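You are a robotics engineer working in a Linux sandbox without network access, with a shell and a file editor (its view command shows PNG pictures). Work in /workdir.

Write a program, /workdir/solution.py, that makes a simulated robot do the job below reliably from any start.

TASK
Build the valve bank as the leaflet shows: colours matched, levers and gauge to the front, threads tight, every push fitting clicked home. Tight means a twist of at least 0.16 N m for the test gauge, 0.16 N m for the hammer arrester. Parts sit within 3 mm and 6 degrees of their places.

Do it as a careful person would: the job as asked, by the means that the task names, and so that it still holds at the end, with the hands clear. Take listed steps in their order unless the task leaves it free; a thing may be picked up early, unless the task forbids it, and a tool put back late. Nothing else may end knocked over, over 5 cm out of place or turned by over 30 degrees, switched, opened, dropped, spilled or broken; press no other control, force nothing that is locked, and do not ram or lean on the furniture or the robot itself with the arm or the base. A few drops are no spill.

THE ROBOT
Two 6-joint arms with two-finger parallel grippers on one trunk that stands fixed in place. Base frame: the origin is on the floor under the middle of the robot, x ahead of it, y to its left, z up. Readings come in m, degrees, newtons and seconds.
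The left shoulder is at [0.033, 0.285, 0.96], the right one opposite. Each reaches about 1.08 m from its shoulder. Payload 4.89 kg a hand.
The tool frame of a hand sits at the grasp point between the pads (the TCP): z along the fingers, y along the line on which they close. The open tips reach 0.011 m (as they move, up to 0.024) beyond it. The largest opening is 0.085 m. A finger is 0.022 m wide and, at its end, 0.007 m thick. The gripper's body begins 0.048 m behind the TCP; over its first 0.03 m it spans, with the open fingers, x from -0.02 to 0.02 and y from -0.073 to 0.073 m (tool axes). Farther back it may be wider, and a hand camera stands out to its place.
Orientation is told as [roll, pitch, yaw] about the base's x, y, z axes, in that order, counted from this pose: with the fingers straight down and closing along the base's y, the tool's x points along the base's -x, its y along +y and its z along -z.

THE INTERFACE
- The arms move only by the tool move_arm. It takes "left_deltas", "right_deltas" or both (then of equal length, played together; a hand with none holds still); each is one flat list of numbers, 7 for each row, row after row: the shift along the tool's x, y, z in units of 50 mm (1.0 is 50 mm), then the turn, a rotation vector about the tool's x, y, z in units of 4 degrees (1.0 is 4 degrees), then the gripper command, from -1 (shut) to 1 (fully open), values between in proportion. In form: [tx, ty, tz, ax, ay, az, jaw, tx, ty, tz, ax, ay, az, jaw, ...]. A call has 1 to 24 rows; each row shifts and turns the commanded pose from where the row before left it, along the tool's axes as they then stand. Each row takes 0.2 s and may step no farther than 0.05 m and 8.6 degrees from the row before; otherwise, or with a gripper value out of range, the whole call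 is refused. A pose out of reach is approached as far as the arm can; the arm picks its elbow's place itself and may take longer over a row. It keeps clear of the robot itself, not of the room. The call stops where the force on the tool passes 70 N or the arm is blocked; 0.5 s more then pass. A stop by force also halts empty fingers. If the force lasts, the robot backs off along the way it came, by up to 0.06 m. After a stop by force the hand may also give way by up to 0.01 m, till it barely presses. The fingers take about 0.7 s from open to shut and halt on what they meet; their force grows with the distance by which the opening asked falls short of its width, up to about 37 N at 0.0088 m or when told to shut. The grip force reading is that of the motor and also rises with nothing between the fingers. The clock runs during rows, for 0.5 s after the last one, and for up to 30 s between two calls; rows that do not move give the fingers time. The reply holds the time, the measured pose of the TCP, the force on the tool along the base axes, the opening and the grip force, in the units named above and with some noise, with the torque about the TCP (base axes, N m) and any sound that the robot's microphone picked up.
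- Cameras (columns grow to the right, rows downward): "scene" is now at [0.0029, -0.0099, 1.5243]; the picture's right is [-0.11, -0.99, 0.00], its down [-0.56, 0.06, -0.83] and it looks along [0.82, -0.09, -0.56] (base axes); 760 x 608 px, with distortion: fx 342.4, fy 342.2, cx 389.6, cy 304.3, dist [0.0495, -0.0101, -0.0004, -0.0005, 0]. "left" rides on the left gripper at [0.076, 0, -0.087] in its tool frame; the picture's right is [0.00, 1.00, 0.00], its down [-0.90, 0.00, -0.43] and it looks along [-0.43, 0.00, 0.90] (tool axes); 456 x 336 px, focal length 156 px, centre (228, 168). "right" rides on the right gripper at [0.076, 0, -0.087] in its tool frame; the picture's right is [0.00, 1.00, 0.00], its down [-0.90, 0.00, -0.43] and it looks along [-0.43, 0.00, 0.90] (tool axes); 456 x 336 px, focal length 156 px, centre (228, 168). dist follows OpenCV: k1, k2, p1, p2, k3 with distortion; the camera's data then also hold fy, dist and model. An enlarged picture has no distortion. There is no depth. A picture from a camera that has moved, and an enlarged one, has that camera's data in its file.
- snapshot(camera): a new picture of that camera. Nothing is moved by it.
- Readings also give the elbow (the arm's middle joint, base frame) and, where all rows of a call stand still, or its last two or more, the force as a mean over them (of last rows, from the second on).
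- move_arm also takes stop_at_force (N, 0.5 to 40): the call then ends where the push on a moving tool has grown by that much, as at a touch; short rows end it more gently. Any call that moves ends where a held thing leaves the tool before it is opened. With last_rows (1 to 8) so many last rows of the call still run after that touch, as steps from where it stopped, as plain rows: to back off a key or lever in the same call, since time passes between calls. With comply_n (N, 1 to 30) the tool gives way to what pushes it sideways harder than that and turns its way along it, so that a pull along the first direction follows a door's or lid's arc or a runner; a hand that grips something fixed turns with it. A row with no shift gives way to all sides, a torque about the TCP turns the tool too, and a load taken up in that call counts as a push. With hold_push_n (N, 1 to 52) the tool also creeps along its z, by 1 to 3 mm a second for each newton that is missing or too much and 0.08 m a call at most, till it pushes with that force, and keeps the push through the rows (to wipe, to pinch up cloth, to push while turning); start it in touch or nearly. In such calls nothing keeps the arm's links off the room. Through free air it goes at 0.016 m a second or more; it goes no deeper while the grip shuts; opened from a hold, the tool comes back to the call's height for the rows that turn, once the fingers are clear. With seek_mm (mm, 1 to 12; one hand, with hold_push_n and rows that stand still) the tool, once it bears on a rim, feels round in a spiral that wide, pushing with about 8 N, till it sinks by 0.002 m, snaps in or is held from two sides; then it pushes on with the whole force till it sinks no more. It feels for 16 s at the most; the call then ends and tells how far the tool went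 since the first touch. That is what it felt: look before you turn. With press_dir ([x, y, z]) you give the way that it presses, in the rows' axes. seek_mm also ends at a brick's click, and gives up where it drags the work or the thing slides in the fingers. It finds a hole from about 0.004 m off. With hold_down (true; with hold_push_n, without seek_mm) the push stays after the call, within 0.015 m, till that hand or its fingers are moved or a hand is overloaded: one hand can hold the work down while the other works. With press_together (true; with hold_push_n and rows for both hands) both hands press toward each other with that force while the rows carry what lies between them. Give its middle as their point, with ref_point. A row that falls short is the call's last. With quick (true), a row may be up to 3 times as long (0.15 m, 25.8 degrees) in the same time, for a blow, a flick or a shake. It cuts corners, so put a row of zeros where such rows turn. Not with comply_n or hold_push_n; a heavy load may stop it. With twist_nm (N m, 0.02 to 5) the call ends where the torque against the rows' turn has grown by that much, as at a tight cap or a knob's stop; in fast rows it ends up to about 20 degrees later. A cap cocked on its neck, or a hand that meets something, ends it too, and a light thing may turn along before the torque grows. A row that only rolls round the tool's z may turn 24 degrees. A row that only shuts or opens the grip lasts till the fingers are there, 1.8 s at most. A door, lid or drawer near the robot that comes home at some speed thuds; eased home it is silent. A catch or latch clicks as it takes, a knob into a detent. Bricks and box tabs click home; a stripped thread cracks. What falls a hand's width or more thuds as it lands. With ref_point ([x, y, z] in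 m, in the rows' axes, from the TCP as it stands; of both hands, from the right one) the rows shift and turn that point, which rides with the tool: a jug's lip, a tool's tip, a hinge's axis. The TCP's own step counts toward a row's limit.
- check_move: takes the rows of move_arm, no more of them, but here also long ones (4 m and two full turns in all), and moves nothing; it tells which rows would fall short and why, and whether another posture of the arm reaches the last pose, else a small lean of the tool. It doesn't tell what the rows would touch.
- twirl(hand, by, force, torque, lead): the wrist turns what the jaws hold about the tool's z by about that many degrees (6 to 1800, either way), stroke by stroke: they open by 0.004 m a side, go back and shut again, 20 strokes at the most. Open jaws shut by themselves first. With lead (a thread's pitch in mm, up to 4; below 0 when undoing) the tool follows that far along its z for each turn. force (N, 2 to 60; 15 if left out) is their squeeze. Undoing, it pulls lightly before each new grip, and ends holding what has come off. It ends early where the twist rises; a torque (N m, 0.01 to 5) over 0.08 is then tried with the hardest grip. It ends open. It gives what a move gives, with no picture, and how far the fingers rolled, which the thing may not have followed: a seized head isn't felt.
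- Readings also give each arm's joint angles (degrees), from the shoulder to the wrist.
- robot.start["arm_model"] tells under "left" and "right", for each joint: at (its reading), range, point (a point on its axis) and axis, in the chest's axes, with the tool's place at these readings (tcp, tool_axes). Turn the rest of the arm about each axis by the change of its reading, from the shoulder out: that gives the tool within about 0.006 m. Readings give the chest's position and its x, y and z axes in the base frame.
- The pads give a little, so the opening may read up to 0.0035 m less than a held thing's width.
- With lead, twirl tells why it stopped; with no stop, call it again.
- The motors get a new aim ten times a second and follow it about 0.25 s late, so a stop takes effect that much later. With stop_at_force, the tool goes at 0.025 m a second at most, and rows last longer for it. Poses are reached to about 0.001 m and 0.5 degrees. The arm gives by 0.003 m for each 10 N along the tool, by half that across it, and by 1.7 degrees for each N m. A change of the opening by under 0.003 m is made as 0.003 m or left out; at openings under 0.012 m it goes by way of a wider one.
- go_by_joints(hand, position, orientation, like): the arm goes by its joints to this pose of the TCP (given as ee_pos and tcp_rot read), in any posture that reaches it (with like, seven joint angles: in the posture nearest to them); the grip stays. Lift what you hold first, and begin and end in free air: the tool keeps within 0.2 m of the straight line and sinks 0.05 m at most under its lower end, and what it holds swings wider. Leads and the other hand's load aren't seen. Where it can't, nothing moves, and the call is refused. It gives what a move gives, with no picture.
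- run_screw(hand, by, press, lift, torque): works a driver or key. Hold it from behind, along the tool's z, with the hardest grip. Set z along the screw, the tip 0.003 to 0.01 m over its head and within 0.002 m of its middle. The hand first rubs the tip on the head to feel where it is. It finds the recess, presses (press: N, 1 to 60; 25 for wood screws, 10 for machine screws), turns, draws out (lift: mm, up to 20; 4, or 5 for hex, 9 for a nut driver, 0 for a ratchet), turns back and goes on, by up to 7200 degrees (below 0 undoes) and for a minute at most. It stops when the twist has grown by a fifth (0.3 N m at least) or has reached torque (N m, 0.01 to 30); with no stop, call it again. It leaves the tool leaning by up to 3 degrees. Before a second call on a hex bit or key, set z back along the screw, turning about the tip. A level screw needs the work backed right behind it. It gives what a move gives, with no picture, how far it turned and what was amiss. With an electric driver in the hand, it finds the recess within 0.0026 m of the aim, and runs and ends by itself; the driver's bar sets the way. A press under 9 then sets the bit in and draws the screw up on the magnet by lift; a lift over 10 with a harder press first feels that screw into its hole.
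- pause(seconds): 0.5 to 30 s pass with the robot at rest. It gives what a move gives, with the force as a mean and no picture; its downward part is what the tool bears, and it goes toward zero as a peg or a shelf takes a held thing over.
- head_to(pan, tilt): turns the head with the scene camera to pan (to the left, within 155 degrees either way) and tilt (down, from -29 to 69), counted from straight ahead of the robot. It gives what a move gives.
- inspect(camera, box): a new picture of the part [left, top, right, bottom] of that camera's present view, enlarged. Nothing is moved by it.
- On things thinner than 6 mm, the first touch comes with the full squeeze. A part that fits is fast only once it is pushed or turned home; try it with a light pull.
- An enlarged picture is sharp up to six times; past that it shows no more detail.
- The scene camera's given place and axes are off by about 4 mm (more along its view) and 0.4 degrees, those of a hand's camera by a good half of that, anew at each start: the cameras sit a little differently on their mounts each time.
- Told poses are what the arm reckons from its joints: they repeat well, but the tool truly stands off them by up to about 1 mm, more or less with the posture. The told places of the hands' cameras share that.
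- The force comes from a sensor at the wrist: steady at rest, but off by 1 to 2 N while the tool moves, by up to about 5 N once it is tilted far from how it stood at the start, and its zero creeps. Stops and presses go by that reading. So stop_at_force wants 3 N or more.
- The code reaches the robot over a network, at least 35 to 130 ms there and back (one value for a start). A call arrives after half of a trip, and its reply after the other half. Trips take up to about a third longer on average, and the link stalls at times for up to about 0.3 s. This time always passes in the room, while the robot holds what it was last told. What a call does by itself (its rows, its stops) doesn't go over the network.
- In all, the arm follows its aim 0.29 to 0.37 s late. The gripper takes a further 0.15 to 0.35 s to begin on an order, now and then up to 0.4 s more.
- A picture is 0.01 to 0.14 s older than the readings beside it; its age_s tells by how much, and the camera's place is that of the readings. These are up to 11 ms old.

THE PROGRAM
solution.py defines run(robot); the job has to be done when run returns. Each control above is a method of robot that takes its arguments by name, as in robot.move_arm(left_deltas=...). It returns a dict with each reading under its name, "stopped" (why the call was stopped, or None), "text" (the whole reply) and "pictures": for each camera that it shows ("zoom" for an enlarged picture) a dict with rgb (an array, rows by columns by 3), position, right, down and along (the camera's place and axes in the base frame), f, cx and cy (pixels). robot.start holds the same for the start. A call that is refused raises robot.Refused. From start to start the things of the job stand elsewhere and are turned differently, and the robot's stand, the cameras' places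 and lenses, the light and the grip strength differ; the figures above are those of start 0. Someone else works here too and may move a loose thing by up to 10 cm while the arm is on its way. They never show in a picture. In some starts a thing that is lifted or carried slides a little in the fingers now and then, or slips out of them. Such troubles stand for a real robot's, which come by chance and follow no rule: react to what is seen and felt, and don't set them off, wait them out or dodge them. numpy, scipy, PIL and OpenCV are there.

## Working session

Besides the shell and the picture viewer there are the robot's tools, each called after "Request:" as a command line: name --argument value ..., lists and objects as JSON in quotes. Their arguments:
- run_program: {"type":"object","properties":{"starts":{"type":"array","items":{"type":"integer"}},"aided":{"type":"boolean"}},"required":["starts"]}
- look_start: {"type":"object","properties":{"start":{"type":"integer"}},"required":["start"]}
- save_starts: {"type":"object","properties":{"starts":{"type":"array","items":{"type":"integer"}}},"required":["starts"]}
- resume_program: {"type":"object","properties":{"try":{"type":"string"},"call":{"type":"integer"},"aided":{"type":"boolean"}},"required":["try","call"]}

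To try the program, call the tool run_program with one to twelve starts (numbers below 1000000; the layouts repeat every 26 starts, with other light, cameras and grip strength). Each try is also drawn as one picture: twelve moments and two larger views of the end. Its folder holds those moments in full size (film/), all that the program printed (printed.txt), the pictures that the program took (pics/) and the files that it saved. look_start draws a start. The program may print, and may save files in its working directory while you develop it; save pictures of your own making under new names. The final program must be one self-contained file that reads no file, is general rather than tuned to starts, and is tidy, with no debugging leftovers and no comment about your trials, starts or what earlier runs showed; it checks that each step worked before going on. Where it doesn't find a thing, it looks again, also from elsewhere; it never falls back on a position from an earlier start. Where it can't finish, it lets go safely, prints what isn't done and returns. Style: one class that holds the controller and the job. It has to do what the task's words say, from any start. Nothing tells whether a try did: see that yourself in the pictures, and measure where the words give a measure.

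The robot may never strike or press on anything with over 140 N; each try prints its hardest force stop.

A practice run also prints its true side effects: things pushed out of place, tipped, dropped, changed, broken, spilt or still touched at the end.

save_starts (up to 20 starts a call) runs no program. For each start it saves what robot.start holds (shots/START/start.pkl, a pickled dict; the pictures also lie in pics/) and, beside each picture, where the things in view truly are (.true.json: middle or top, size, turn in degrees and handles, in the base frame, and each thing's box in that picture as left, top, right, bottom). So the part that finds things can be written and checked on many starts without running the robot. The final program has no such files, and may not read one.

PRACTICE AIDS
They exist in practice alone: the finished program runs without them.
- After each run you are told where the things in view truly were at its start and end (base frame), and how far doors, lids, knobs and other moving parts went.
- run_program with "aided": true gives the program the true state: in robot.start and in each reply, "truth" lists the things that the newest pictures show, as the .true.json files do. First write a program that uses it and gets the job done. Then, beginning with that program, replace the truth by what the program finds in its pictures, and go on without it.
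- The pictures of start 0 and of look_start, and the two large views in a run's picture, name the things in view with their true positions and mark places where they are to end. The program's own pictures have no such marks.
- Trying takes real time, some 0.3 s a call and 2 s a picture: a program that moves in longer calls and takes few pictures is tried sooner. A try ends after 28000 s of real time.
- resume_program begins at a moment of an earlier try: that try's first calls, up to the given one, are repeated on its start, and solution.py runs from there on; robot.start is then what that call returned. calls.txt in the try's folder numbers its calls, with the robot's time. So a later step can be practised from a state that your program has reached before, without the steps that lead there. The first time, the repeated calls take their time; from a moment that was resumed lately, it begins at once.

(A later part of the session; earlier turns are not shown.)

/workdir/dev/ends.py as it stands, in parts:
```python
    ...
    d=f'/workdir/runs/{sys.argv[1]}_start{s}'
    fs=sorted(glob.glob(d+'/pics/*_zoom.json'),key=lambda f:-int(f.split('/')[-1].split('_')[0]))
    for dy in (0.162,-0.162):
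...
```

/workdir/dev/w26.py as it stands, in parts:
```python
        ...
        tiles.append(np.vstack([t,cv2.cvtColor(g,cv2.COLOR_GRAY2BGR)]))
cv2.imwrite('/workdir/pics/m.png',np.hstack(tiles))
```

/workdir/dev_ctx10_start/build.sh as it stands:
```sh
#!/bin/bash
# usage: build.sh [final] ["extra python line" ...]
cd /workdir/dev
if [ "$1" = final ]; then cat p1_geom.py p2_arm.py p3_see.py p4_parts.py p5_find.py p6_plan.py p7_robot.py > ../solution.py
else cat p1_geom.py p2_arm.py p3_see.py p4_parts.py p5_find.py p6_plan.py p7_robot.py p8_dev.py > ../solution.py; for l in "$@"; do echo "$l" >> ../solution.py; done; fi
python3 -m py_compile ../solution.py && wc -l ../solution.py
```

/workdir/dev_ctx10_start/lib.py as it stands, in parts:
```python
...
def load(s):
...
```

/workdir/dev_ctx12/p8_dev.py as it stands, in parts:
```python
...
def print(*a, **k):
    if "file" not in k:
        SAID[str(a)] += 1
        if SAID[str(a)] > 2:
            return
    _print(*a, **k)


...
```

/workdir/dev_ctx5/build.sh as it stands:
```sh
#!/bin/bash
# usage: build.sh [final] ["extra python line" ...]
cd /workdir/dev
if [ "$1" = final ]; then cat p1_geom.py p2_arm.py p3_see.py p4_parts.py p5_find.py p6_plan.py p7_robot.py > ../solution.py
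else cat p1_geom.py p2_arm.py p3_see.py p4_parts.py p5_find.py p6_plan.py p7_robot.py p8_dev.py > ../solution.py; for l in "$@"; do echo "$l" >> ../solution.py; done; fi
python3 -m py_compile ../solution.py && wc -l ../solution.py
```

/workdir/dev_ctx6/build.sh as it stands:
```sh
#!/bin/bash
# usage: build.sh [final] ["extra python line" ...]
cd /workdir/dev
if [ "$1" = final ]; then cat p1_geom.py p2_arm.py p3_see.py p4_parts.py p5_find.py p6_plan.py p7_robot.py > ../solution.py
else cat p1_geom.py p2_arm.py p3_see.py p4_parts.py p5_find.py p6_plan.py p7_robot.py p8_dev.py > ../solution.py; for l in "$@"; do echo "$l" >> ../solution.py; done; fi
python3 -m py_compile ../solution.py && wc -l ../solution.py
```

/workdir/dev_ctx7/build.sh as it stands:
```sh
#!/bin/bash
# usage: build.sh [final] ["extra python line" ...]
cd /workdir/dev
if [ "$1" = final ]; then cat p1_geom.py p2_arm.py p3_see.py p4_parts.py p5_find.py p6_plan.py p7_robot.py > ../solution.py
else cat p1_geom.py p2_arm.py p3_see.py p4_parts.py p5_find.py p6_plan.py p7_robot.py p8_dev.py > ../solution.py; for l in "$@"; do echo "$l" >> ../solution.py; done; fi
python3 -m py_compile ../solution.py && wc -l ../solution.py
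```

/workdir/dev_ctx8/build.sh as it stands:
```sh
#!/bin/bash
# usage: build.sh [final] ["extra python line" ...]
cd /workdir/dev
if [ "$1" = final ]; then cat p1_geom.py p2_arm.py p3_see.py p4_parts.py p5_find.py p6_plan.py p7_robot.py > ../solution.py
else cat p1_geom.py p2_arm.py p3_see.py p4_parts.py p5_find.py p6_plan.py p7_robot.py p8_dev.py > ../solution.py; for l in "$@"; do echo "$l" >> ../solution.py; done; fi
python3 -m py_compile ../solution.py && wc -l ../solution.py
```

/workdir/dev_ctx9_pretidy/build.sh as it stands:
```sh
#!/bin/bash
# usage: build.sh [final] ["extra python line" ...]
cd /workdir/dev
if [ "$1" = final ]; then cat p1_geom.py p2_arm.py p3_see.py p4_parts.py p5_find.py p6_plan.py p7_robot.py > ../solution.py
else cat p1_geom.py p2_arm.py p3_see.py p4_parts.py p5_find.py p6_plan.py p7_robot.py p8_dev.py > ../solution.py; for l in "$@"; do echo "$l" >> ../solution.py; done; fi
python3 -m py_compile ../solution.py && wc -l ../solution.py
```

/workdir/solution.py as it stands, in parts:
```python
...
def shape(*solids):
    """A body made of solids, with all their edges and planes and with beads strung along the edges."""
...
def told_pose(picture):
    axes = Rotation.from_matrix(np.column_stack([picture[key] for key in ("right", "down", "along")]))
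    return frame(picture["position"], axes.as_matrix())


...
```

Request:
run_program --starts '[216,217,218,219,220,221,222,223,224,225,226,227]'

```text
start 216: the program ran to its end; ended at 1222 s after 645 calls; force stops 0; side effects: none; picture: runs/060_start216/film.png
truly, at the start (base frame, m): collet cover middle [0.714, 0.062, 0.747], turned 106.0 degrees; collet cover middle [0.697, -0.239, 0.747], turned 79.0 degrees; collet cover middle [0.978, -0.055, 0.747], turned 113.0 degrees; collet cover middle [0.853, -0.156, 0.747], turned -77.0 degrees; red handled valve middle [0.942, 0.401, 0.782], turned -85.0 degrees; red line tube middle [0.869, 0.495, 0.791], turned -85.0 degrees; end stop middle [0.939, -0.211, 0.753], turned -9.0 degrees; blue handled valve middle [0.672, 0.357, 0.752], turned -170.0 degrees; blue line tube middle [1.008, 0.507, 0.791], turned -85.0 degrees; end stop middle [0.735, -0.344, 0.753], turned -7.0 degrees; green handled valve middle [1.012, 0.407, 0.782], turned -85.0 degrees; green line tube middle [0.799, 0.489, 0.791], turned -85.0 degrees; end stop middle [0.671, -0.441, 0.753], turned 22.0 degrees; yellow handled valve middle [0.897, 0.372, 0.766], turned -46.0 degrees; yellow line tube middle [0.939, 0.501, 0.791], turned -85.0 degrees; end stop middle [0.709, -0.041, 0.753], turned -72.0 degrees
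truly, at the end (base frame, m): collet cover middle [0.82, 0.0, 0.857], turned 104.0 degrees; collet cover middle [0.821, 0.18, 0.857], turned 79.0 degrees; collet cover middle [0.819, 0.06, 0.857], turned 166.0 degrees; collet cover middle [0.82, 0.12, 0.857], turned -64.0 degrees; red handled valve middle [0.815, 0.18, 0.822], turned -90.0 degrees; red line tube middle [0.82, 0.18, 0.87], turned -122.0 degrees; end stop middle [0.82, 0.12, 0.903], turned 8.0 degrees; blue handled valve middle [0.815, 0.12, 0.822], turned -91.0 degrees; blue line tube middle [0.82, 0.12, 0.87], turned -106.0 degrees; end stop middle [0.82, 0.18, 0.903], turned 23.0 degrees; green handled valve middle [0.815, 0.06, 0.822], turned -90.0 degrees; green line tube middle [0.82, 0.06, 0.87], turned -122.0 degrees; end stop middle [0.82, 0.06, 0.903], turned 62.0 degrees; yellow handled valve middle [0.815, 0.0, 0.822], turned -91.0 degrees; yellow line tube middle [0.82, 0.0, 0.87], turned -119.0 degrees; end stop middle [0.82, 0.0, 0.903], turned -63.0 degrees
Trying again, as the cover is no longer where it was.
The valve bank is built.

start 217: the program ran to its end; ended at 1338 s after 706 calls; force stops 0; side effects: none; picture: runs/060_start217/film.png
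truly, at the start (base frame, m): collet cover middle [0.776, -0.311, 0.747], turned -70.0 degrees; collet cover middle [0.678, 0.001, 0.747], turned 6.0 degrees; collet cover middle [0.727, -0.389, 0.747], turned 65.0 degrees; collet cover middle [0.799, -0.449, 0.747], turned 90.0 degrees; red handled valve middle [0.906, 0.307, 0.782], turned -9.0 degrees; red line tube middle [0.869, 0.408, 0.791], turned -101.0 degrees; end stop middle [0.729, -0.458, 0.753], turned -63.0 degrees; blue handled valve middle [0.777, 0.324, 0.782], turned -101.0 degrees; blue line tube middle [1.007, 0.382, 0.791], turned -101.0 degrees; end stop middle [0.926, -0.218, 0.753], turned 90.0 degrees; green handled valve middle [0.964, 0.303, 0.766], turned 137.0 degrees; green line tube middle [0.8, 0.421, 0.791], turned -101.0 degrees; end stop middle [0.666, -0.132, 0.753], turned 172.0 degrees; yellow handled valve middle [0.845, 0.311, 0.782], turned -101.0 degrees; yellow line tube middle [0.938, 0.395, 0.791], turned -101.0 degrees; end stop middle [0.961, -0.26, 0.753], turned 87.0 degrees
truly, at the end (base frame, m): collet cover middle [0.82, -0.04, 0.857], turned -30.0 degrees; collet cover middle [0.82, 0.081, 0.857], turned 5.0 degrees; collet cover middle [0.821, 0.02, 0.857], turned 112.0 degrees; collet cover middle [0.82, -0.101, 0.857], turned 120.0 degrees; red handled valve middle [0.815, 0.08, 0.822], turned -90.0 degrees; red line tube middle [0.82, 0.08, 0.87], turned -130.0 degrees; end stop middle [0.82, -0.04, 0.903], turned -30.0 degrees; blue handled valve middle [0.815, 0.02, 0.822], turned -90.0 degrees; blue line tube middle [0.82, 0.02, 0.87], turned -124.0 degrees; end stop middle [0.82, 0.08, 0.903], turned 114.0 degrees; green handled valve middle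 [0.815, -0.04, 0.822], turned -90.0 degrees; green line tube middle [0.82, -0.04, 0.87], turned -142.0 degrees; end stop middle [0.82, 0.02, 0.903], turned -173.0 degrees; yellow handled valve middle [0.815, -0.1, 0.822], turned -91.0 degrees; yellow line tube middle [0.82, -0.1, 0.87], turned -133.0 degrees; end stop middle [0.82, -0.1, 0.903], turned 113.0 degrees
Trying again, as the green valve slipped out of the fingers.
Trying again, as the fingers met something at the green valve.
The valve bank is built.

start 218: the program ran to its end; ended at 1252 s after 714 calls; force stops 0; side effects: none; picture: runs/060_start218/film.png
truly, at the start (base frame, m): collet cover middle [0.716, -0.21, 0.747], turned 70.0 degrees; collet cover middle [0.695, -0.419, 0.747], turned 55.0 degrees; collet cover middle [0.899, -0.279, 0.747], turned 137.0 degrees; collet cover middle [0.682, -0.358, 0.747], turned -147.0 degrees; red handled valve middle [0.915, 0.162, 0.782], turned -91.0 degrees; red line tube middle [0.851, 0.262, 0.791], turned -91.0 degrees; end stop middle [0.75, -0.549, 0.753], turned -68.0 degrees; blue handled valve middle [0.745, 0.166, 0.766], turned 61.0 degrees; blue line tube middle [0.991, 0.261, 0.791], turned -91.0 degrees; end stop middle [0.81, -0.6, 0.753], turned -38.0 degrees; green handled valve middle [0.985, 0.161, 0.782], turned -91.0 degrees; green line tube middle [0.781, 0.263, 0.791], turned -91.0 degrees; end stop middle [0.769, -0.36, 0.753], turned -146.0 degrees; yellow handled valve middle [0.836, 0.157, 0.782], turned 115.0 degrees; yellow line tube middle [0.921, 0.262, 0.791], turned -91.0 degrees; end stop middle [0.689, -0.27, 0.753], turned 47.0 degrees
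truly, at the end (base frame, m): collet cover middle [0.82, -0.02, 0.857], turned 69.0 degrees; collet cover middle [0.821, -0.2, 0.857], turned 91.0 degrees; collet cover middle [0.82, -0.139, 0.857], turned 153.0 degrees; collet cover middle [0.82, -0.08, 0.857], turned -113.0 degrees; red handled valve middle [0.815, -0.02, 0.822], turned -90.0 degrees; red line tube middle [0.82, -0.02, 0.87], turned -108.0 degrees; end stop middle [0.821, -0.14, 0.903], turned -37.0 degrees; blue handled valve middle [0.815, -0.08, 0.822], turned -90.0 degrees; blue line tube middle [0.82, -0.08, 0.87], turned -112.0 degrees; end stop middle [0.82, -0.02, 0.903], turned -4.0 degrees; green handled valve middle [0.815, -0.14, 0.822], turned -90.0 degrees; green line tube middle [0.821, -0.14, 0.869], turned -123.0 degrees; end stop middle [0.82, -0.08, 0.903], turned -119.0 degrees; yellow handled valve middle [0.815, -0.2, 0.822], turned -90.0 degrees; yellow line tube middle [0.82, -0.2, 0.87], turned -120.0 degrees; end stop middle [0.82, -0.2, 0.903], turned 39.0 degrees
Trying again, as the cover landed on the rim of its seat.
Trying again, as the cover landed on the rim of its seat.
Trying again, as the cover landed on the rim of its seat.
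The valve bank is built.

start 219: the program ran to its end; ended at 1207 s after 677 calls; force stops 0; side effects: none; picture: runs/060_start219/film.png
truly, at the start (base frame, m): collet cover middle [0.799, -0.335, 0.747], turned -8.0 degrees; collet cover middle [0.667, -0.525, 0.747], turned 93.0 degrees; collet cover middle [0.739, -0.328, 0.747], turned -45.0 degrees; collet cover middle [0.924, -0.113, 0.747], turned -54.0 degrees; red handled valve middle [0.9, 0.308, 0.782], turned -85.0 degrees; red line tube middle [0.827, 0.402, 0.791], turned -85.0 degrees; end stop middle [0.997, -0.322, 0.753], turned 114.0 degrees; blue handled valve middle [0.755, 0.27, 0.766], turned 8.0 degrees; blue line tube middle [0.967, 0.414, 0.791], turned -85.0 degrees; end stop middle [0.724, -0.031, 0.753], turned 56.0 degrees; green handled valve middle [0.97, 0.314, 0.782], turned -85.0 degrees; green line tube middle [0.758, 0.396, 0.791], turned -85.0 degrees; end stop middle [0.947, -0.443, 0.753], turned -163.0 degrees; yellow handled valve middle [0.831, 0.302, 0.782], turned -85.0 degrees; yellow line tube middle [0.897, 0.408, 0.791], turned -85.0 degrees; end stop middle [0.665, -0.082, 0.753], turned -178.0 degrees
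truly, at the end (base frame, m): collet cover middle [0.821, 0.081, 0.857], turned 36.0 degrees; collet cover middle [0.821, 0.02, 0.857], turned 121.0 degrees; collet cover middle [0.821, -0.1, 0.857], turned -7.0 degrees; collet cover middle [0.82, -0.039, 0.857], turned -69.0 degrees; red handled valve middle [0.815, 0.08, 0.822], turned -90.0 degrees; red line tube middle [0.821, 0.08, 0.87], turned -118.0 degrees; end stop middle [0.82, -0.04, 0.903], turned 128.0 degrees; blue handled valve middle [0.815, 0.02, 0.822], turned -90.0 degrees; blue line tube middle [0.821, 0.02, 0.87], turned -108.0 degrees; end stop middle [0.82, -0.1, 0.903], turned 46.0 degrees; green handled valve middle [0.815, -0.04, 0.822], turned -90.0 degrees; green line tube middle [0.82, -0.04, 0.87], turned -115.0 degrees; end stop middle [0.821, 0.02, 0.903], turned -144.0 degrees; yellow handled valve middle [0.815, -0.1, 0.822], turned -90.0 degrees; yellow line tube middle [0.82, -0.1, 0.87], turned -126.0 degrees; end stop middle [0.821, 0.08, 0.903], turned -156.0 degrees
The valve bank is built.

start 220: the program ran to its end; ended at 1395 s after 760 calls; force stops 0; side effects: none; picture: runs/060_start220/film.png
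truly, at the start (base frame, m): collet cover middle [0.94, -0.013, 0.747], turned -8.0 degrees; collet cover middle [0.721, -0.126, 0.747], turned 33.0 degrees; collet cover middle [0.969, -0.207, 0.747], turned -3.0 degrees; collet cover middle [0.677, 0.013, 0.747], turned 50.0 degrees; red handled valve middle [0.857, 0.253, 0.782], turned -96.0 degrees; red line tube middle [0.803, 0.359, 0.791], turned -96.0 degrees; end stop middle [0.658, -0.119, 0.753], turned 125.0 degrees; blue handled valve middle [0.701, 0.291, 0.766], turned 103.0 degrees; blue line tube middle [0.942, 0.345, 0.791], turned -96.0 degrees; end stop middle [0.67, -0.239, 0.753], turned -44.0 degrees; green handled valve middle [0.927, 0.246, 0.782], turned -96.0 degrees; green line tube middle [0.733, 0.366, 0.791], turned -96.0 degrees; end stop middle [0.777, -0.375, 0.753], turned 0.0 degrees; yellow handled valve middle [0.788, 0.26, 0.782], turned -96.0 degrees; yellow line tube middle [0.872, 0.352, 0.791], turned -96.0 degrees; end stop middle [0.951, -0.418, 0.753], turned -133.0 degrees
truly, at the end (base frame, m): collet cover middle [0.82, -0.04, 0.857], turned 51.0 degrees; collet cover middle [0.82, -0.1, 0.857], turned 42.0 degrees; collet cover middle [0.819, 0.02, 0.857], turned 32.0 degrees; collet cover middle [0.82, 0.08, 0.857], turned 51.0 degrees; red handled valve middle [0.815, 0.08, 0.822], turned -89.0 degrees; red line tube middle [0.82, 0.08, 0.87], turned -121.0 degrees; end stop middle [0.82, -0.1, 0.903], turned 119.0 degrees; blue handled valve middle [0.815, 0.02, 0.822], turned -90.0 degrees; blue line tube middle [0.82, 0.02, 0.87], turned 141.0 degrees; end stop middle [0.82, -0.04, 0.903], turned -35.0 degrees; green handled valve middle [0.815,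 -0.04, 0.822], turned -90.0 degrees; green line tube middle [0.82, -0.04, 0.87], turned -128.0 degrees; end stop middle [0.82, 0.08, 0.903], turned 37.0 degrees; yellow handled valve middle [0.815, -0.1, 0.822], turned -90.0 degrees; yellow line tube middle [0.82, -0.1, 0.87], turned -133.0 degrees; end stop middle [0.819, 0.02, 0.903], turned -113.0 degrees
Trying again, as the blue tube slipped out of the fingers.
Trying again, as the cover is no longer where it was.
The valve bank is built.

start 221: the program ran to its end; ended at 1237 s after 659 calls; force stops 0; side effects: none; picture: runs/060_start221/film.png
truly, at the start (base frame, m): collet cover middle [0.666, -0.121, 0.747], turned 22.0 degrees; collet cover middle [0.667, -0.227, 0.747], turned 81.0 degrees; collet cover middle [0.73, -0.257, 0.747], turned -102.0 degrees; collet cover middle [0.892, -0.5, 0.747], turned -33.0 degrees; red handled valve middle [0.916, 0.379, 0.766], turned -73.0 degrees; red line tube middle [0.881, 0.467, 0.791], turned -105.0 degrees; end stop middle [0.909, -0.066, 0.753], turned 71.0 degrees; blue handled valve middle [0.633, 0.326, 0.752], turned -104.0 degrees; blue line tube middle [1.016, 0.43, 0.791], turned -105.0 degrees; end stop middle [0.752, -0.321, 0.753], turned 157.0 degrees; green handled valve middle [0.984, 0.335, 0.782], turned -105.0 degrees; green line tube middle [0.814, 0.486, 0.791], turned -105.0 degrees; end stop middle [0.791, -0.385, 0.753], turned -33.0 degrees; yellow handled valve middle [0.85, 0.372, 0.782], turned -105.0 degrees; yellow line tube middle [0.949, 0.449, 0.791], turned -105.0 degrees; end stop middle [0.696, -0.514, 0.753], turned 57.0 degrees
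truly, at the end (base frame, m): collet cover middle [0.821, 0.13, 0.857], turned 0.0 degrees; collet cover middle [0.821, -0.05, 0.857], turned 102.0 degrees; collet cover middle [0.821, 0.01, 0.857], turned -62.0 degrees; collet cover middle [0.821, 0.07, 0.857], turned 25.0 degrees; red handled valve middle [0.815, 0.13, 0.822], turned -89.0 degrees; red line tube middle [0.82, 0.13, 0.869], turned -136.0 degrees; end stop middle [0.821, 0.01, 0.903], turned 21.0 degrees; blue handled valve middle [0.815, 0.07, 0.822], turned -90.0 degrees; blue line tube middle [0.82, 0.07, 0.87], turned -126.0 degrees; end stop middle [0.82, -0.05, 0.903], turned 170.0 degrees; green handled valve middle [0.815, 0.01, 0.822], turned -90.0 degrees; green line tube middle [0.821, 0.01, 0.87], turned -139.0 degrees; end stop middle [0.82, 0.07, 0.903], turned -3.0 degrees; yellow handled valve middle [0.815, -0.05, 0.822], turned -90.0 degrees; yellow line tube middle [0.82, -0.05, 0.869], turned -144.0 degrees; end stop middle [0.821, 0.13, 0.903], turned 103.0 degrees
The valve bank is built.

start 222: the program ran to its end; ended at 1206 s after 684 calls; force stops 0; side effects: none; picture: runs/060_start222/film.png
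truly, at the start (base frame, m): collet cover middle [0.976, -0.348, 0.747], turned 88.0 degrees; collet cover middle [0.939, -0.227, 0.747], turned 85.0 degrees; collet cover middle [0.806, -0.58, 0.747], turned 16.0 degrees; collet cover middle [0.732, -0.508, 0.747], turned 47.0 degrees; red handled valve middle [0.855, 0.22, 0.782], turned -82.0 degrees; red line tube middle [0.778, 0.311, 0.791], turned -82.0 degrees; end stop middle [0.795, -0.424, 0.753], turned -165.0 degrees; blue handled valve middle [0.663, 0.19, 0.752], turned 7.0 degrees; blue line tube middle [0.917, 0.329, 0.791], turned -82.0 degrees; end stop middle [0.908, -0.29, 0.753], turned 15.0 degrees; green handled valve middle [0.925, 0.23, 0.782], turned -82.0 degrees; green line tube middle [0.709, 0.301, 0.791], turned -82.0 degrees; end stop middle [1.051, -0.345, 0.753], turned 113.0 degrees; yellow handled valve middle [0.786, 0.211, 0.782], turned -82.0 degrees; yellow line tube middle [0.847, 0.32, 0.791], turned -82.0 degrees; end stop middle [0.928, -0.604, 0.753], turned -153.0 degrees
truly, at the end (base frame, m): collet cover middle [0.82, -0.141, 0.857], turned 132.0 degrees; collet cover middle [0.82, -0.02, 0.857], turned 88.0 degrees; collet cover middle [0.82, -0.08, 0.857], turned 78.0 degrees; collet cover middle [0.82, -0.2, 0.857], turned 94.0 degrees; red handled valve middle [0.815, -0.02, 0.822], turned -90.0 degrees; red line tube middle [0.82, -0.02, 0.87], turned -107.0 degrees; end stop middle [0.821, -0.02, 0.903], turned -144.0 degrees; blue handled valve middle [0.815, -0.08, 0.822], turned -90.0 degrees; blue line tube middle [0.82, -0.08, 0.87], turned -121.0 degrees; end stop middle [0.82, -0.14, 0.903], turned 9.0 degrees; green handled valve middle [0.815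, -0.14, 0.822], turned -90.0 degrees; green line tube middle [0.82, -0.14, 0.87], turned -117.0 degrees; end stop middle [0.82, -0.2, 0.903], turned 111.0 degrees; yellow handled valve middle [0.815, -0.2, 0.822], turned -90.0 degrees; yellow line tube middle [0.82, -0.2, 0.87], turned -123.0 degrees; end stop middle [0.82, -0.08, 0.903], turned -110.0 degrees
The valve bank is built.

start 223: the program ran to its end; ended at 1322 s after 742 calls; force stops 0; side effects: none; picture: runs/060_start223/film.png
truly, at the start (base frame, m): collet cover middle [0.719, -0.155, 0.747], turned -70.0 degrees; collet cover middle [1.06, -0.084, 0.747], turned -141.0 degrees; collet cover middle [0.736, -0.502, 0.747], turned -169.0 degrees; collet cover middle [0.651, -0.256, 0.747], turned 40.0 degrees; red handled valve middle [0.793, 0.349, 0.767], turned -24.0 degrees; red line tube middle [0.753, 0.446, 0.791], turned -92.0 degrees; end stop middle [0.794, -0.488, 0.753], turned 15.0 degrees; blue handled valve middle [0.656, 0.372, 0.766], turned 121.0 degrees; blue line tube middle [0.893, 0.441, 0.791], turned -92.0 degrees; end stop middle [0.708, -0.283, 0.753], turned -167.0 degrees; green handled valve middle [0.864, 0.339, 0.766], turned -51.0 degrees; green line tube middle [0.683, 0.449, 0.791], turned -92.0 degrees; end stop middle [0.734, -0.339, 0.753], turned 93.0 degrees; yellow handled valve middle [0.745, 0.346, 0.782], turned -92.0 degrees; yellow line tube middle [0.823, 0.444, 0.791], turned -92.0 degrees; end stop middle [0.97, -0.414, 0.753], turned 126.0 degrees
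truly, at the end (base frame, m): collet cover middle [0.82, 0.07, 0.857], turned -72.0 degrees; collet cover middle [0.82, -0.05, 0.857], turned -180.0 degrees; collet cover middle [0.82, 0.01, 0.857], turned -110.0 degrees; collet cover middle [0.821, 0.13, 0.857], turned 56.0 degrees; red handled valve middle [0.815, 0.13, 0.822], turned -91.0 degrees; red line tube middle [0.82, 0.13, 0.87], turned -115.0 degrees; end stop middle [0.82, 0.01, 0.903], turned 44.0 degrees; blue handled valve middle [0.815, 0.07, 0.822], turned -90.0 degrees; blue line tube middle [0.82, 0.07, 0.87], turned -118.0 degrees; end stop middle [0.82, -0.05, 0.903], turned -153.0 degrees; green handled valve middle [0.815, 0.01, 0.822], turned -90.0 degrees; green line tube middle [0.82, 0.01, 0.87], turned -125.0 degrees; end stop middle [0.82, 0.07, 0.903], turned 124.0 degrees; yellow handled valve middle [0.815, -0.05, 0.822], turned -90.0 degrees; yellow line tube middle [0.82, -0.05, 0.87], turned -139.0 degrees; end stop middle [0.821, 0.13, 0.903], turned 161.0 degrees
The valve bank is built.

start 224: the program ran to its end; ended at 1295 s after 677 calls; force stops 0; side effects: none; picture: runs/060_start224/film.png
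truly, at the start (base frame, m): collet cover middle [0.711, 0.103, 0.747], turned -100.0 degrees; collet cover middle [0.685, -0.433, 0.747], turned 110.0 degrees; collet cover middle [0.721, -0.067, 0.747], turned 1.0 degrees; collet cover middle [0.934, 0.006, 0.747], turned -163.0 degrees; red handled valve middle [0.841, 0.305, 0.782], turned -81.0 degrees; red line tube middle [0.762, 0.394, 0.791], turned -81.0 degrees; blue handled valve middle [0.654, 0.271, 0.755], turned -161.0 degrees; blue line tube middle [0.9, 0.416, 0.791], turned -81.0 degrees; end stop middle [0.686, -0.128, 0.753], turned -161.0 degrees; green handled valve middle [0.908, 0.352, 0.766], turned 76.0 degrees; green line tube middle [0.693, 0.384, 0.791], turned -81.0 degrees; end stop middle [0.716, -0.377, 0.753], turned -140.0 degrees; yellow handled valve middle [0.772, 0.295, 0.782], turned -81.0 degrees; yellow line tube middle [0.831, 0.405, 0.791], turned -81.0 degrees; end stop middle [1.035, -0.48, 0.753], turned -156.0 degrees; test gauge middle [0.875, -0.207, 0.753], turned -179.0 degrees
truly, at the end (base frame, m): collet cover middle [0.82, 0.079, 0.857], turned -110.0 degrees; collet cover middle [0.82, -0.04, 0.857], turned 165.0 degrees; collet cover middle [0.82, 0.02, 0.857], turned -11.0 degrees; collet cover middle [0.82, -0.1, 0.857], turned -172.0 degrees; red handled valve middle [0.815, 0.08, 0.822], turned -90.0 degrees; red line tube middle [0.82, 0.08, 0.87], turned -112.0 degrees; end stop middle [0.82, -0.1, 0.903], turned 140.0 degrees; blue handled valve middle [0.815, 0.02, 0.822], turned -90.0 degrees; blue line tube middle [0.82, 0.02, 0.87], turned -111.0 degrees; end stop middle [0.82, 0.08, 0.903], turned -141.0 degrees; green handled valve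 middle [0.815, -0.04, 0.822], turned -90.0 degrees; green line tube middle [0.82, -0.04, 0.87], turned -125.0 degrees; end stop middle [0.82, -0.04, 0.903], turned -120.0 degrees; yellow handled valve middle [0.815, -0.1, 0.822], turned -90.0 degrees; yellow line tube middle [0.82, -0.1, 0.87], turned -123.0 degrees; end stop middle [0.82, 0.02, 0.903], turned -134.0 degrees
The valve bank is built.

start 225: the program ran to its end; ended at 1261 s after 683 calls; force stops 0; side effects: none; picture: runs/060_start225/film.png
truly, at the start (base frame, m): collet cover middle [0.67, -0.043, 0.747], turned -43.0 degrees; collet cover middle [0.753, -0.494, 0.747], turned 148.0 degrees; collet cover middle [0.762, -0.565, 0.747], turned 72.0 degrees; collet cover middle [0.839, -0.351, 0.747], turned -153.0 degrees; red handled valve middle [0.844, 0.251, 0.782], turned -98.0 degrees; red line tube middle [0.793, 0.359, 0.791], turned -98.0 degrees; end stop middle [0.711, -0.213, 0.753], turned -45.0 degrees; blue handled valve middle [0.705, 0.27, 0.782], turned -98.0 degrees; blue line tube middle [0.932, 0.34, 0.791], turned -98.0 degrees; end stop middle [0.738, -0.349, 0.753], turned -22.0 degrees; green handled valve middle [0.913, 0.242, 0.782], turned -98.0 degrees; green line tube middle [0.724, 0.368, 0.791], turned -98.0 degrees; end stop middle [0.705, -0.267, 0.753], turned -8.0 degrees; yellow handled valve middle [0.774, 0.261, 0.782], turned -98.0 degrees; yellow line tube middle [0.862, 0.35, 0.791], turned -98.0 degrees; end stop middle [0.68, -0.514, 0.753], turned 89.0 degrees
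truly, at the end (base frame, m): collet cover middle [0.82, 0.03, 0.857], turned -40.0 degrees; collet cover middle [0.82, -0.03, 0.857], turned -159.0 degrees; collet cover middle [0.82, -0.09, 0.857], turned 146.0 degrees; collet cover middle [0.82, -0.15, 0.857], turned -112.0 degrees; red handled valve middle [0.815, 0.03, 0.822], turned -91.0 degrees; red line tube middle [0.82, 0.03, 0.87], turned -123.0 degrees; end stop middle [0.82, -0.15, 0.903], turned -34.0 degrees; blue handled valve middle [0.815, -0.03, 0.822], turned -90.0 degrees; blue line tube middle [0.82, -0.03, 0.87], turned -121.0 degrees; end stop middle [0.82, 0.03, 0.903], turned 3.0 degrees; green handled valve middle [0.815, -0.09, 0.822], turned -90.0 degrees; green line tube middle [0.82, -0.09, 0.87], turned -141.0 degrees; end stop middle [0.82, -0.09, 0.903], turned 26.0 degrees; yellow handled valve middle [0.815, -0.15, 0.822], turned -90.0 degrees; yellow line tube middle [0.82, -0.15, 0.87], turned -136.0 degrees; end stop middle [0.82, -0.03, 0.903], turned 129.0 degrees
Trying again, as the gauge slipped out of the fingers.
Trying again, as the cover slipped out of the fingers.
The valve bank is built.

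start 226: the program ran to its end; ended at 3790 s after 1532 calls; force stops 0; side effects: mf cover0 on the floor; picture: runs/060_start226/film.png
truly, at the start (base frame, m): collet cover middle [0.639, -0.451, 0.747], turned 111.0 degrees; collet cover middle [0.898, -0.237, 0.747], turned -153.0 degrees; collet cover middle [0.988, -0.038, 0.747], turned 22.0 degrees; collet cover middle [0.683, -0.224, 0.747], turned -175.0 degrees; red handled valve middle [0.871, 0.287, 0.782], turned -104.0 degrees; red line tube middle [0.833, 0.4, 0.791], turned -104.0 degrees; end stop middle [0.931, -0.473, 0.753], turned -50.0 degrees; blue handled valve middle [0.735, 0.322, 0.782], turned -104.0 degrees; blue line tube middle [0.969, 0.365, 0.791], turned -104.0 degrees; end stop middle [0.677, -0.115, 0.753], turned 100.0 degrees; green handled valve middle [0.939, 0.27, 0.782], turned -104.0 degrees; green line tube middle [0.765, 0.417, 0.791], turned -104.0 degrees; end stop middle [0.762, -0.531, 0.753], turned 133.0 degrees; yellow handled valve middle [0.803, 0.304, 0.782], turned -104.0 degrees; yellow line tube middle [0.901, 0.383, 0.791], turned -104.0 degrees; end stop middle [0.749, -0.447, 0.753], turned 177.0 degrees
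truly, at the end (base frame, m): collet cover middle [0.661, -0.398, 0.013], turned 68.0 degrees; collet cover middle [0.82, -0.041, 0.857], turned -129.0 degrees; collet cover middle [0.82, -0.1, 0.857], turned 179.0 degrees; collet cover middle [0.821, 0.08, 0.857], turned -171.0 degrees; red handled valve middle [0.815, 0.08, 0.822], turned -90.0 degrees; red line tube middle [0.82, 0.08, 0.87], turned -124.0 degrees; end stop middle [0.931, -0.473, 0.753], turned -50.0 degrees; blue handled valve middle [0.815, 0.02, 0.822], turned -91.0 degrees; blue line tube middle [0.82, 0.02, 0.87], turned -125.0 degrees; end stop middle [0.677, -0.115, 0.753], turned 100.0 degrees; green handled valve middle [0.815, -0.04, 0.822], turned -90.0 degrees; green line tube middle [0.82, -0.04, 0.87], turned -150.0 degrees; end stop middle [0.762, -0.531, 0.753], turned 133.0 degrees; yellow handled valve middle [0.815, -0.1, 0.822], turned -90.0 degrees; yellow line tube middle [0.82, -0.1, 0.87], turned -140.0 degrees; end stop middle [0.749, -0.447, 0.753], turned 177.0 degrees
ing again, as the cover was not found.
Trying again, as the cover is no longer where it was.
Trying again, as the cover is no longer where it was.
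Trying again, as the cover is no longer where it was.
Trying again, as the cover is no longer where it was.
Trying again, as the fingers did not shut properly on the cover.
Trying again, as the cover is no longer where it was.
Trying again, as the cover is no longer where it was.
Trying again, as the cover is no longer where it was.
Trying again, as the cover is no longer where it was.
Trying again, as the cover is no longer where it was.
Trying again, as the cover is no longer where it was.
Trying again, as the cover is no longer where it was.
Trying again, as the cover is no longer where it was.
Trying again, as the cover is no longer where it was.
Trying again, as the cover is no longer where it was.
Trying again, as the cover is no longer where it was.
Trying again, as the cover is no longer where it was.
Trying again, as the cover is no longer where it was.
Trying again, as the cover is no longer where it was.
Trying again, as the cover is no longer where it was.
Trying again, as the cover is no longer where it was.
Trying again, as the cover is no longer where it was.
Trying again, as the cover is no longer where it was.
Trying again, as the cover is no longer where it was.
Trying again, as the cover is no longer where it was.
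Trying again, as the cover is no longer where it was.
Trying again, as the cover is no longer where it was.
Trying again, as the cover is no longer where it was.
Trying again, as the cover is no longer where it was.
Trying again, as the cover is no longer where it was.
Trying again, as the cover is no longer where it was.
Trying again, as the cover is no longer where it was.
Trying again, as the cover is no longer where it was.
Trying again, as the cover is no longer where it was.
Trying again, as the cover is no longer where it was.
Trying again, as the cover is no longer where it was.
Trying again, as the cover is no longer where it was.
Trying again, as the cover is no longer where it was.
Trying again, as the cover was not found.
Trying again, as the cover is no longer where it was.
Trying again, as the cover is no longer where it was.
Trying again, as the cover is no longer where it was.
Trying again, as the cover is no longer where it was.
Trying again, as the cover is no longer where it was.
Giving up, as the cover could not be fitted.
Not done: cover, stop, stop, stop, stop.

start 227: the program ran to its end; ended at 1210 s after 652 calls; force stops 0; side effects: none; picture: runs/060_start227/film.png
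truly, at the start (base frame, m): collet cover middle [0.722, 0.003, 0.747], turned -141.0 degrees; collet cover middle [0.717, -0.153, 0.747], turned -85.0 degrees; collet cover middle [0.67, -0.535, 0.747], turned 168.0 degrees; collet cover middle [1.004, -0.224, 0.747], turned 135.0 degrees; red handled valve middle [0.829, 0.304, 0.782], turned -98.0 degrees; red line tube middle [0.779, 0.412, 0.791], turned -98.0 degrees; end stop middle [0.727, -0.084, 0.753], turned 173.0 degrees; blue handled valve middle [0.631, 0.357, 0.752], turned 60.0 degrees; blue line tube middle [0.918, 0.393, 0.791], turned -98.0 degrees; end stop middle [0.735, -0.355, 0.753], turned 25.0 degrees; green handled valve middle [0.899, 0.294, 0.782], turned -98.0 degrees; green line tube middle [0.709, 0.421, 0.791], turned -98.0 degrees; end stop middle [0.659, -0.16, 0.753], turned -160.0 degrees; yellow handled valve middle [0.76, 0.314, 0.782], turned -98.0 degrees; yellow line tube middle [0.848, 0.402, 0.791], turned -98.0 degrees; end stop middle [0.793, -0.387, 0.753], turned -128.0 degrees
truly, at the end (base frame, m): collet cover middle [0.82, 0.02, 0.857], turned -118.0 degrees; collet cover middle [0.82, 0.08, 0.857], turned -77.0 degrees; collet cover middle [0.82, -0.101, 0.857], turned -140.0 degrees; collet cover middle [0.82, -0.041, 0.857], turned -171.0 degrees; red handled valve middle [0.815, 0.08, 0.822], turned -90.0 degrees; red line tube middle [0.82, 0.08, 0.87], turned -116.0 degrees; end stop middle [0.82, 0.02, 0.903], turned -171.0 degrees; blue handled valve middle [0.815, 0.02, 0.822], turned -90.0 degrees; blue line tube middle [0.82, 0.02, 0.87], turned -120.0 degrees; end stop middle [0.82, 0.08, 0.903], turned 65.0 degrees; green handled valve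 middle [0.815, -0.04, 0.822], turned -90.0 degrees; green line tube middle [0.82, -0.04, 0.87], turned -133.0 degrees; end stop middle [0.82, -0.04, 0.903], turned -157.0 degrees; yellow handled valve middle [0.815, -0.1, 0.822], turned -90.0 degrees; yellow line tube middle [0.82, -0.1, 0.87], turned -139.0 degrees; end stop middle [0.82, -0.1, 0.903], turned -103.0 degrees
The valve bank is built.
```

```bash
cd /workdir && md5sum solution.py && uniq -c runs/060_start226/printed.txt | head -14; grep -n pause runs/060_start226/calls.txt | head; cd runs/060_start226 && cat > /tmp/v.py <<'E'
import glob,json,cv2,numpy as np,sys
p=np.array([0.66,-0.47,0.75]); tiles=[]
for f in sorted(glob.glob('pics/*_zoom.json'),key=lambda f:int(f[5:].split('_')[0])):
    c=json.load(open(f)); q=p-np.array(c['position']); z=q@c['along']
    u=c['cx']+c['f']*(q@c['right'])/z; v=c['cy']+c['f']*(q@c['down'])/z
    im=cv2.imread(f[:-4]+'png')
    if z<0 or not(20<u<im.shape[1]-20 and 20<v<im.shape[0]-20): continue
    k=150/(c['f']/z*0.1); t=cv2.warpAffine(im,np.float32([[k,0,150-k*u],[0,k,110-k*v]]),(300,220),flags=cv2.INTER_CUBIC)
    cv2.putText(t,f[5:].split('_')[0],(4,16),0,0.6,(0,0,255),1,cv2.LINE_AA); tiles.append(t)
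    if len(tiles)==12: break
while len(tiles)%4: tiles.append(np.zeros_like(tiles[0]))
cv2.imwrite('/workdir/pics/m.png',np.vstack([np.hstack(tiles[i:i+4]) for i in range(0,len(tiles),4)]))
E
python3 /tmp/v.py
```

```text
ad507163c1256e75704f9c33779409d2  solution.py
      2 Trying again, as the arrester slipped out of the fingers.
      1 Trying again, as the cover slipped out of the fingers.
     14 Trying again, as the cover is no longer where it was.
      1 Trying again, as the cover was not found.
      4 Trying again, as the cover is no longer where it was.
      1 Trying again, as the fingers did not shut properly on the cover.
     33 Trying again, as the cover is no longer where it was.
      1 Trying again, as the cover was not found.
      5 Trying again, as the cover is no longer where it was.
      1 Giving up, as the cover could not be fitted.
      1 Not done: cover, stop, stop, stop, stop.
127:127 295.1 s pause
150:150 347.3 s pause
556:556 1082.7 s pause
```

View /workdir/pics/m.png

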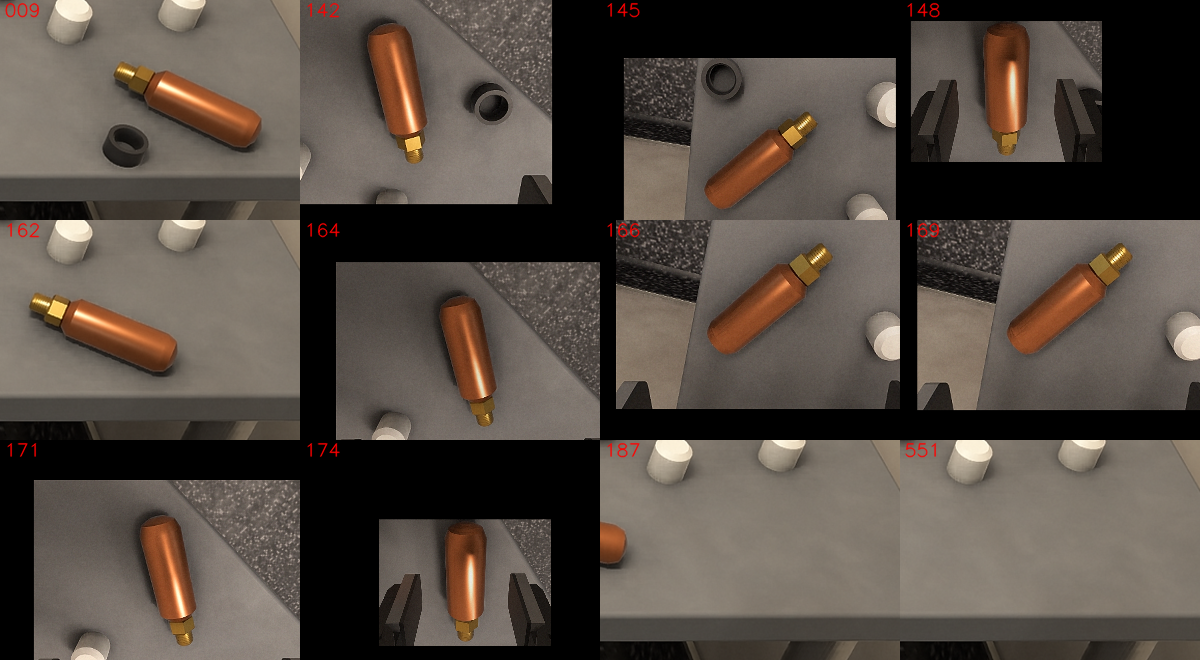

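```bash
cd /workdir/runs/060_start226 && cat > /tmp/v.py <<'E'
import glob,json,cv2,numpy as np,sys,collections
fs=sorted(glob.glob('pics/*_zoom.json'),key=lambda f:int(f[5:].split('_')[0]))
rows=[]
for f in fs:
    n=int(f[5:].split('_')[0])
    if n<640: continue
    c=json.load(open(f)); e=np.array(c['position']); im=cv2.imread(f[:-4]+'png')
    if e[2]>1.3: continue
    ray=np.array(c['along'])+np.array(c['right'])*(im.shape[1]/2-c['cx'])/c['f']+np.array(c['down'])*(im.shape[0]/2-c['cy'])/c['f']
    p=e+ray*(0.75-e[2])/ray[2]; rows.append((n,tuple((p[:2]*50).round()/50),f))
cnt=collections.Counter(r[1] for r in rows); print([(tuple(map(float,k)),v) for k,v in cnt.most_common(6)])
tiles=[]
for k,_ in cnt.most_common(2):
    sel=[r for r in rows if r[1]==k][3:7]
    for n,_,f in sel:
        t=cv2.resize(cv2.imread(f[:-4]+'png'),(300,220),interpolation=cv2.INTER_AREA); cv2.putText(t,str(n),(4,16),0,0.6,(0,0,255),1,cv2.LINE_AA); tiles.append(t)
while len(tiles)%4: tiles.append(np.zeros_like(tiles[0]))
cv2.imwrite('/workdir/pics/m.png',np.vstack([np.hstack(tiles[i:i+4]) for i in range(0,len(tiles),4)]))
E
python3 /tmp/v.py
```

```text
[((1.04, 0.14), 184), ((1.04, 0.16), 100), ((1.02, 0.14), 20), ((0.88, -0.18), 6), ((0.88, -0.34), 6), ((1.04, -0.18), 6)]
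```

View /workdir/pics/m.png

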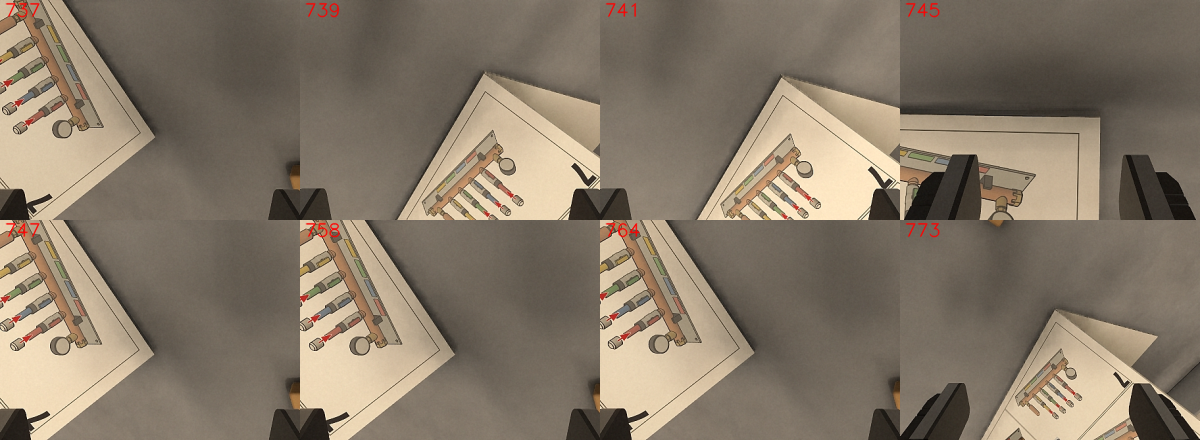

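```bash
cd /workdir/dev && sed -n 292,351p p8_dev.py; sed -n 640,662p ../runs/060_start226/calls.txt | awk '{printf "%s:%s ",$1,substr($4,1,4)}'; grep -n head_to ../runs/060_start226/calls.txt | tr '\n' ' ' | cut -c1-400
```

```text
        def persistent_id(self, o):
            return NAMES.get(id(o))
    P(open(f"st/{self.robot.n:04d}.pkl", "wb")).dump(state)
    if ONLY and kind_of(seat.name) == ONLY:
        raise KeyboardInterrupt
    return f(self, seat)


SHAPES = {**BODIES, "manifold": MANIFOLD, "rack": RACK, "holder": HOLDER, "leaflet": LEAFLET, "wall": WALL}
NAMES = {id(b): n for n, b in SHAPES.items()}


def load_state(path):
    class U(pickle.Unpickler):
        def persistent_load(self, n):
            return SHAPES[n]
    return U(open(path, "rb")).load()


def run(robot):
    global B
    t0 = time.time()
    try:
        if "REBUILD" in globals():
            tap = Tap(robot)
            tap.start = {**robot.pause(seconds=0.5), "pictures": {c: robot.snapshot(camera=c)["pictures"][c] for c in ("scene", *HANDS)}}
            B = ValveBank(tap)
            ov = B.overview()
            rough = search("manifold", MANIFOLD, [ov], [], np.array([(x, y, TABLE) for x in (0.6, 1.1) for y in (-0.6, 0.6)]))
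            _print(B.calibrate_cameras(ov, rough.pose, 0.22), B.site[:3, 3])
            B.steps = leaflet_steps(B.site)
            for s, c in zip(sum(B.steps, []), REBUILD):
                if c == "x":
                    s.state, s.fast = "done", True
            B.survey(ov)
            for count, step in enumerate(B.steps):
                B.complete(step, sum(B.steps[:count], []))
            B.withdraw()
        elif RESUME:
            B = ValveBank.__new__(ValveBank)
            B.__dict__.update(load_state(RESUME))
            for s in sum(B.steps, []):
                s.__dict__.setdefault("corrections", 0), s.__dict__.setdefault("misses", 0)
            B.robot, B.snapped = Tap(robot, int(RESUME[-8:-4])), False
            B.readings = {**B.readings, **robot.start}
            if "EXPERIMENT" in globals():
                return EXPERIMENT(B)
            for count, step in enumerate(B.steps):
                B.complete(step, sum(B.steps[:count], []))
            B.withdraw()
        else:
            B = ValveBank(Tap(robot))
            B.build()
    except (Trouble, Defeat) as t:
        print("GAVE UP", t)
    except KeyboardInterrupt:
        pass
    except Exception:
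        print(traceback.format_exc()[-1500:])
    print(f"calls {B.robot.n} clock {B.readings['clock']} real {time.time() - t0:.0f}")
640:move 641:insp 642:move 643:insp 644:move 645:insp 646:move 647:insp 648:move 649:insp 650:move 651:insp 652:move 653:move 654:insp 655:move 656:insp 657:move 658:insp 659:move 660:move 661:move 662:move 3:3 6.9 s head_to 129:129 300.5 s head_to 152:152 352.7 s head_to 498:498 951.7 s head_to 558:558 1088.1 s head_to 593:593 1152.7 s head_to 711:711 1459.5 s head_to 792:792 1685.0 s head_to 843:843 1817.9 s head_to 944:944 2124.0 s head_to 1115:1115 2581.8 s head_to 1358:1358 3271.2 s head_to 1461:1461 3594.8 s head_to 1482:1482 3650.1 s head_to 
```

```bash
cd /workdir/dev && ./build.sh 'REBUILD="xxxxxxxxxxx.xx"' '_pk, _n = ValveBank.pick, [0]
def _limited(self, *a):
    _n[0] += 1
    if _n[0] > 2: raise Defeat("enough")
    return _pk(self, *a)
ValveBank.pick = _limited
_fm = ValveBank.find_missing
def _first(self, *names):
    self.last_seen.setdefault("cover", np.array([1.04, 0.15, 0.75]))
    return _fm(self, *names)
ValveBank.find_missing = _first'
```

```text
2439 ../solution.py
```

Request:
resume_program --try "060_start226" --call 711

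```text
start 226: the program ran to its end; ended at 2566 s after 358 calls; force stops 0; side effects: mf cover0 on the floor; picture: runs/061_start226/film.png
truly, at the start (base frame, m): collet cover middle [0.639, -0.451, 0.747], turned 111.0 degrees; collet cover middle [0.898, -0.237, 0.747], turned -153.0 degrees; collet cover middle [0.988, -0.038, 0.747], turned 22.0 degrees; collet cover middle [0.683, -0.224, 0.747], turned -175.0 degrees; red handled valve middle [0.871, 0.287, 0.782], turned -104.0 degrees; red line tube middle [0.833, 0.4, 0.791], turned -104.0 degrees; end stop middle [0.931, -0.473, 0.753], turned -50.0 degrees; blue handled valve middle [0.735, 0.322, 0.782], turned -104.0 degrees; blue line tube middle [0.969, 0.365, 0.791], turned -104.0 degrees; end stop middle [0.677, -0.115, 0.753], turned 100.0 degrees; green handled valve middle [0.939, 0.27, 0.782], turned -104.0 degrees; green line tube middle [0.765, 0.417, 0.791], turned -104.0 degrees; end stop middle [0.762, -0.531, 0.753], turned 133.0 degrees; yellow handled valve middle [0.803, 0.304, 0.782], turned -104.0 degrees; yellow line tube middle [0.901, 0.383, 0.791], turned -104.0 degrees; end stop middle [0.749, -0.447, 0.753], turned 177.0 degrees
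truly, at the end (base frame, m): collet cover middle [0.661, -0.398, 0.013], turned 68.0 degrees; collet cover middle [0.82, -0.041, 0.857], turned -129.0 degrees; collet cover middle [0.82, -0.1, 0.857], turned 179.0 degrees; collet cover middle [0.821, 0.08, 0.857], turned -171.0 degrees; red handled valve middle [0.815, 0.08, 0.822], turned -90.0 degrees; red line tube middle [0.82, 0.08, 0.87], turned -124.0 degrees; end stop middle [0.931, -0.473, 0.753], turned -50.0 degrees; blue handled valve middle [0.815, 0.02, 0.822], turned -91.0 degrees; blue line tube middle [0.82, 0.02, 0.87], turned -125.0 degrees; end stop middle [0.677, -0.115, 0.753], turned 100.0 degrees; green handled valve middle [0.815, -0.04, 0.822], turned -90.0 degrees; green line tube middle [0.82, -0.04, 0.87], turned -150.0 degrees; end stop middle [0.762, -0.531, 0.753], turned 133.0 degrees; yellow handled valve middle [0.815, -0.1, 0.822], turned -90.0 degrees; yellow line tube middle [0.82, -0.1, 0.87], turned -140.0 degrees; end stop middle [0.749, -0.447, 0.753], turned 177.0 degrees
True [ 0.82 -0.01  0.74]
Trying again, as the cover was not found.
Trying again, as the cover was not found.
GAVE UP the cover was not found
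calls 354 clock 2566.1 real 1033
```

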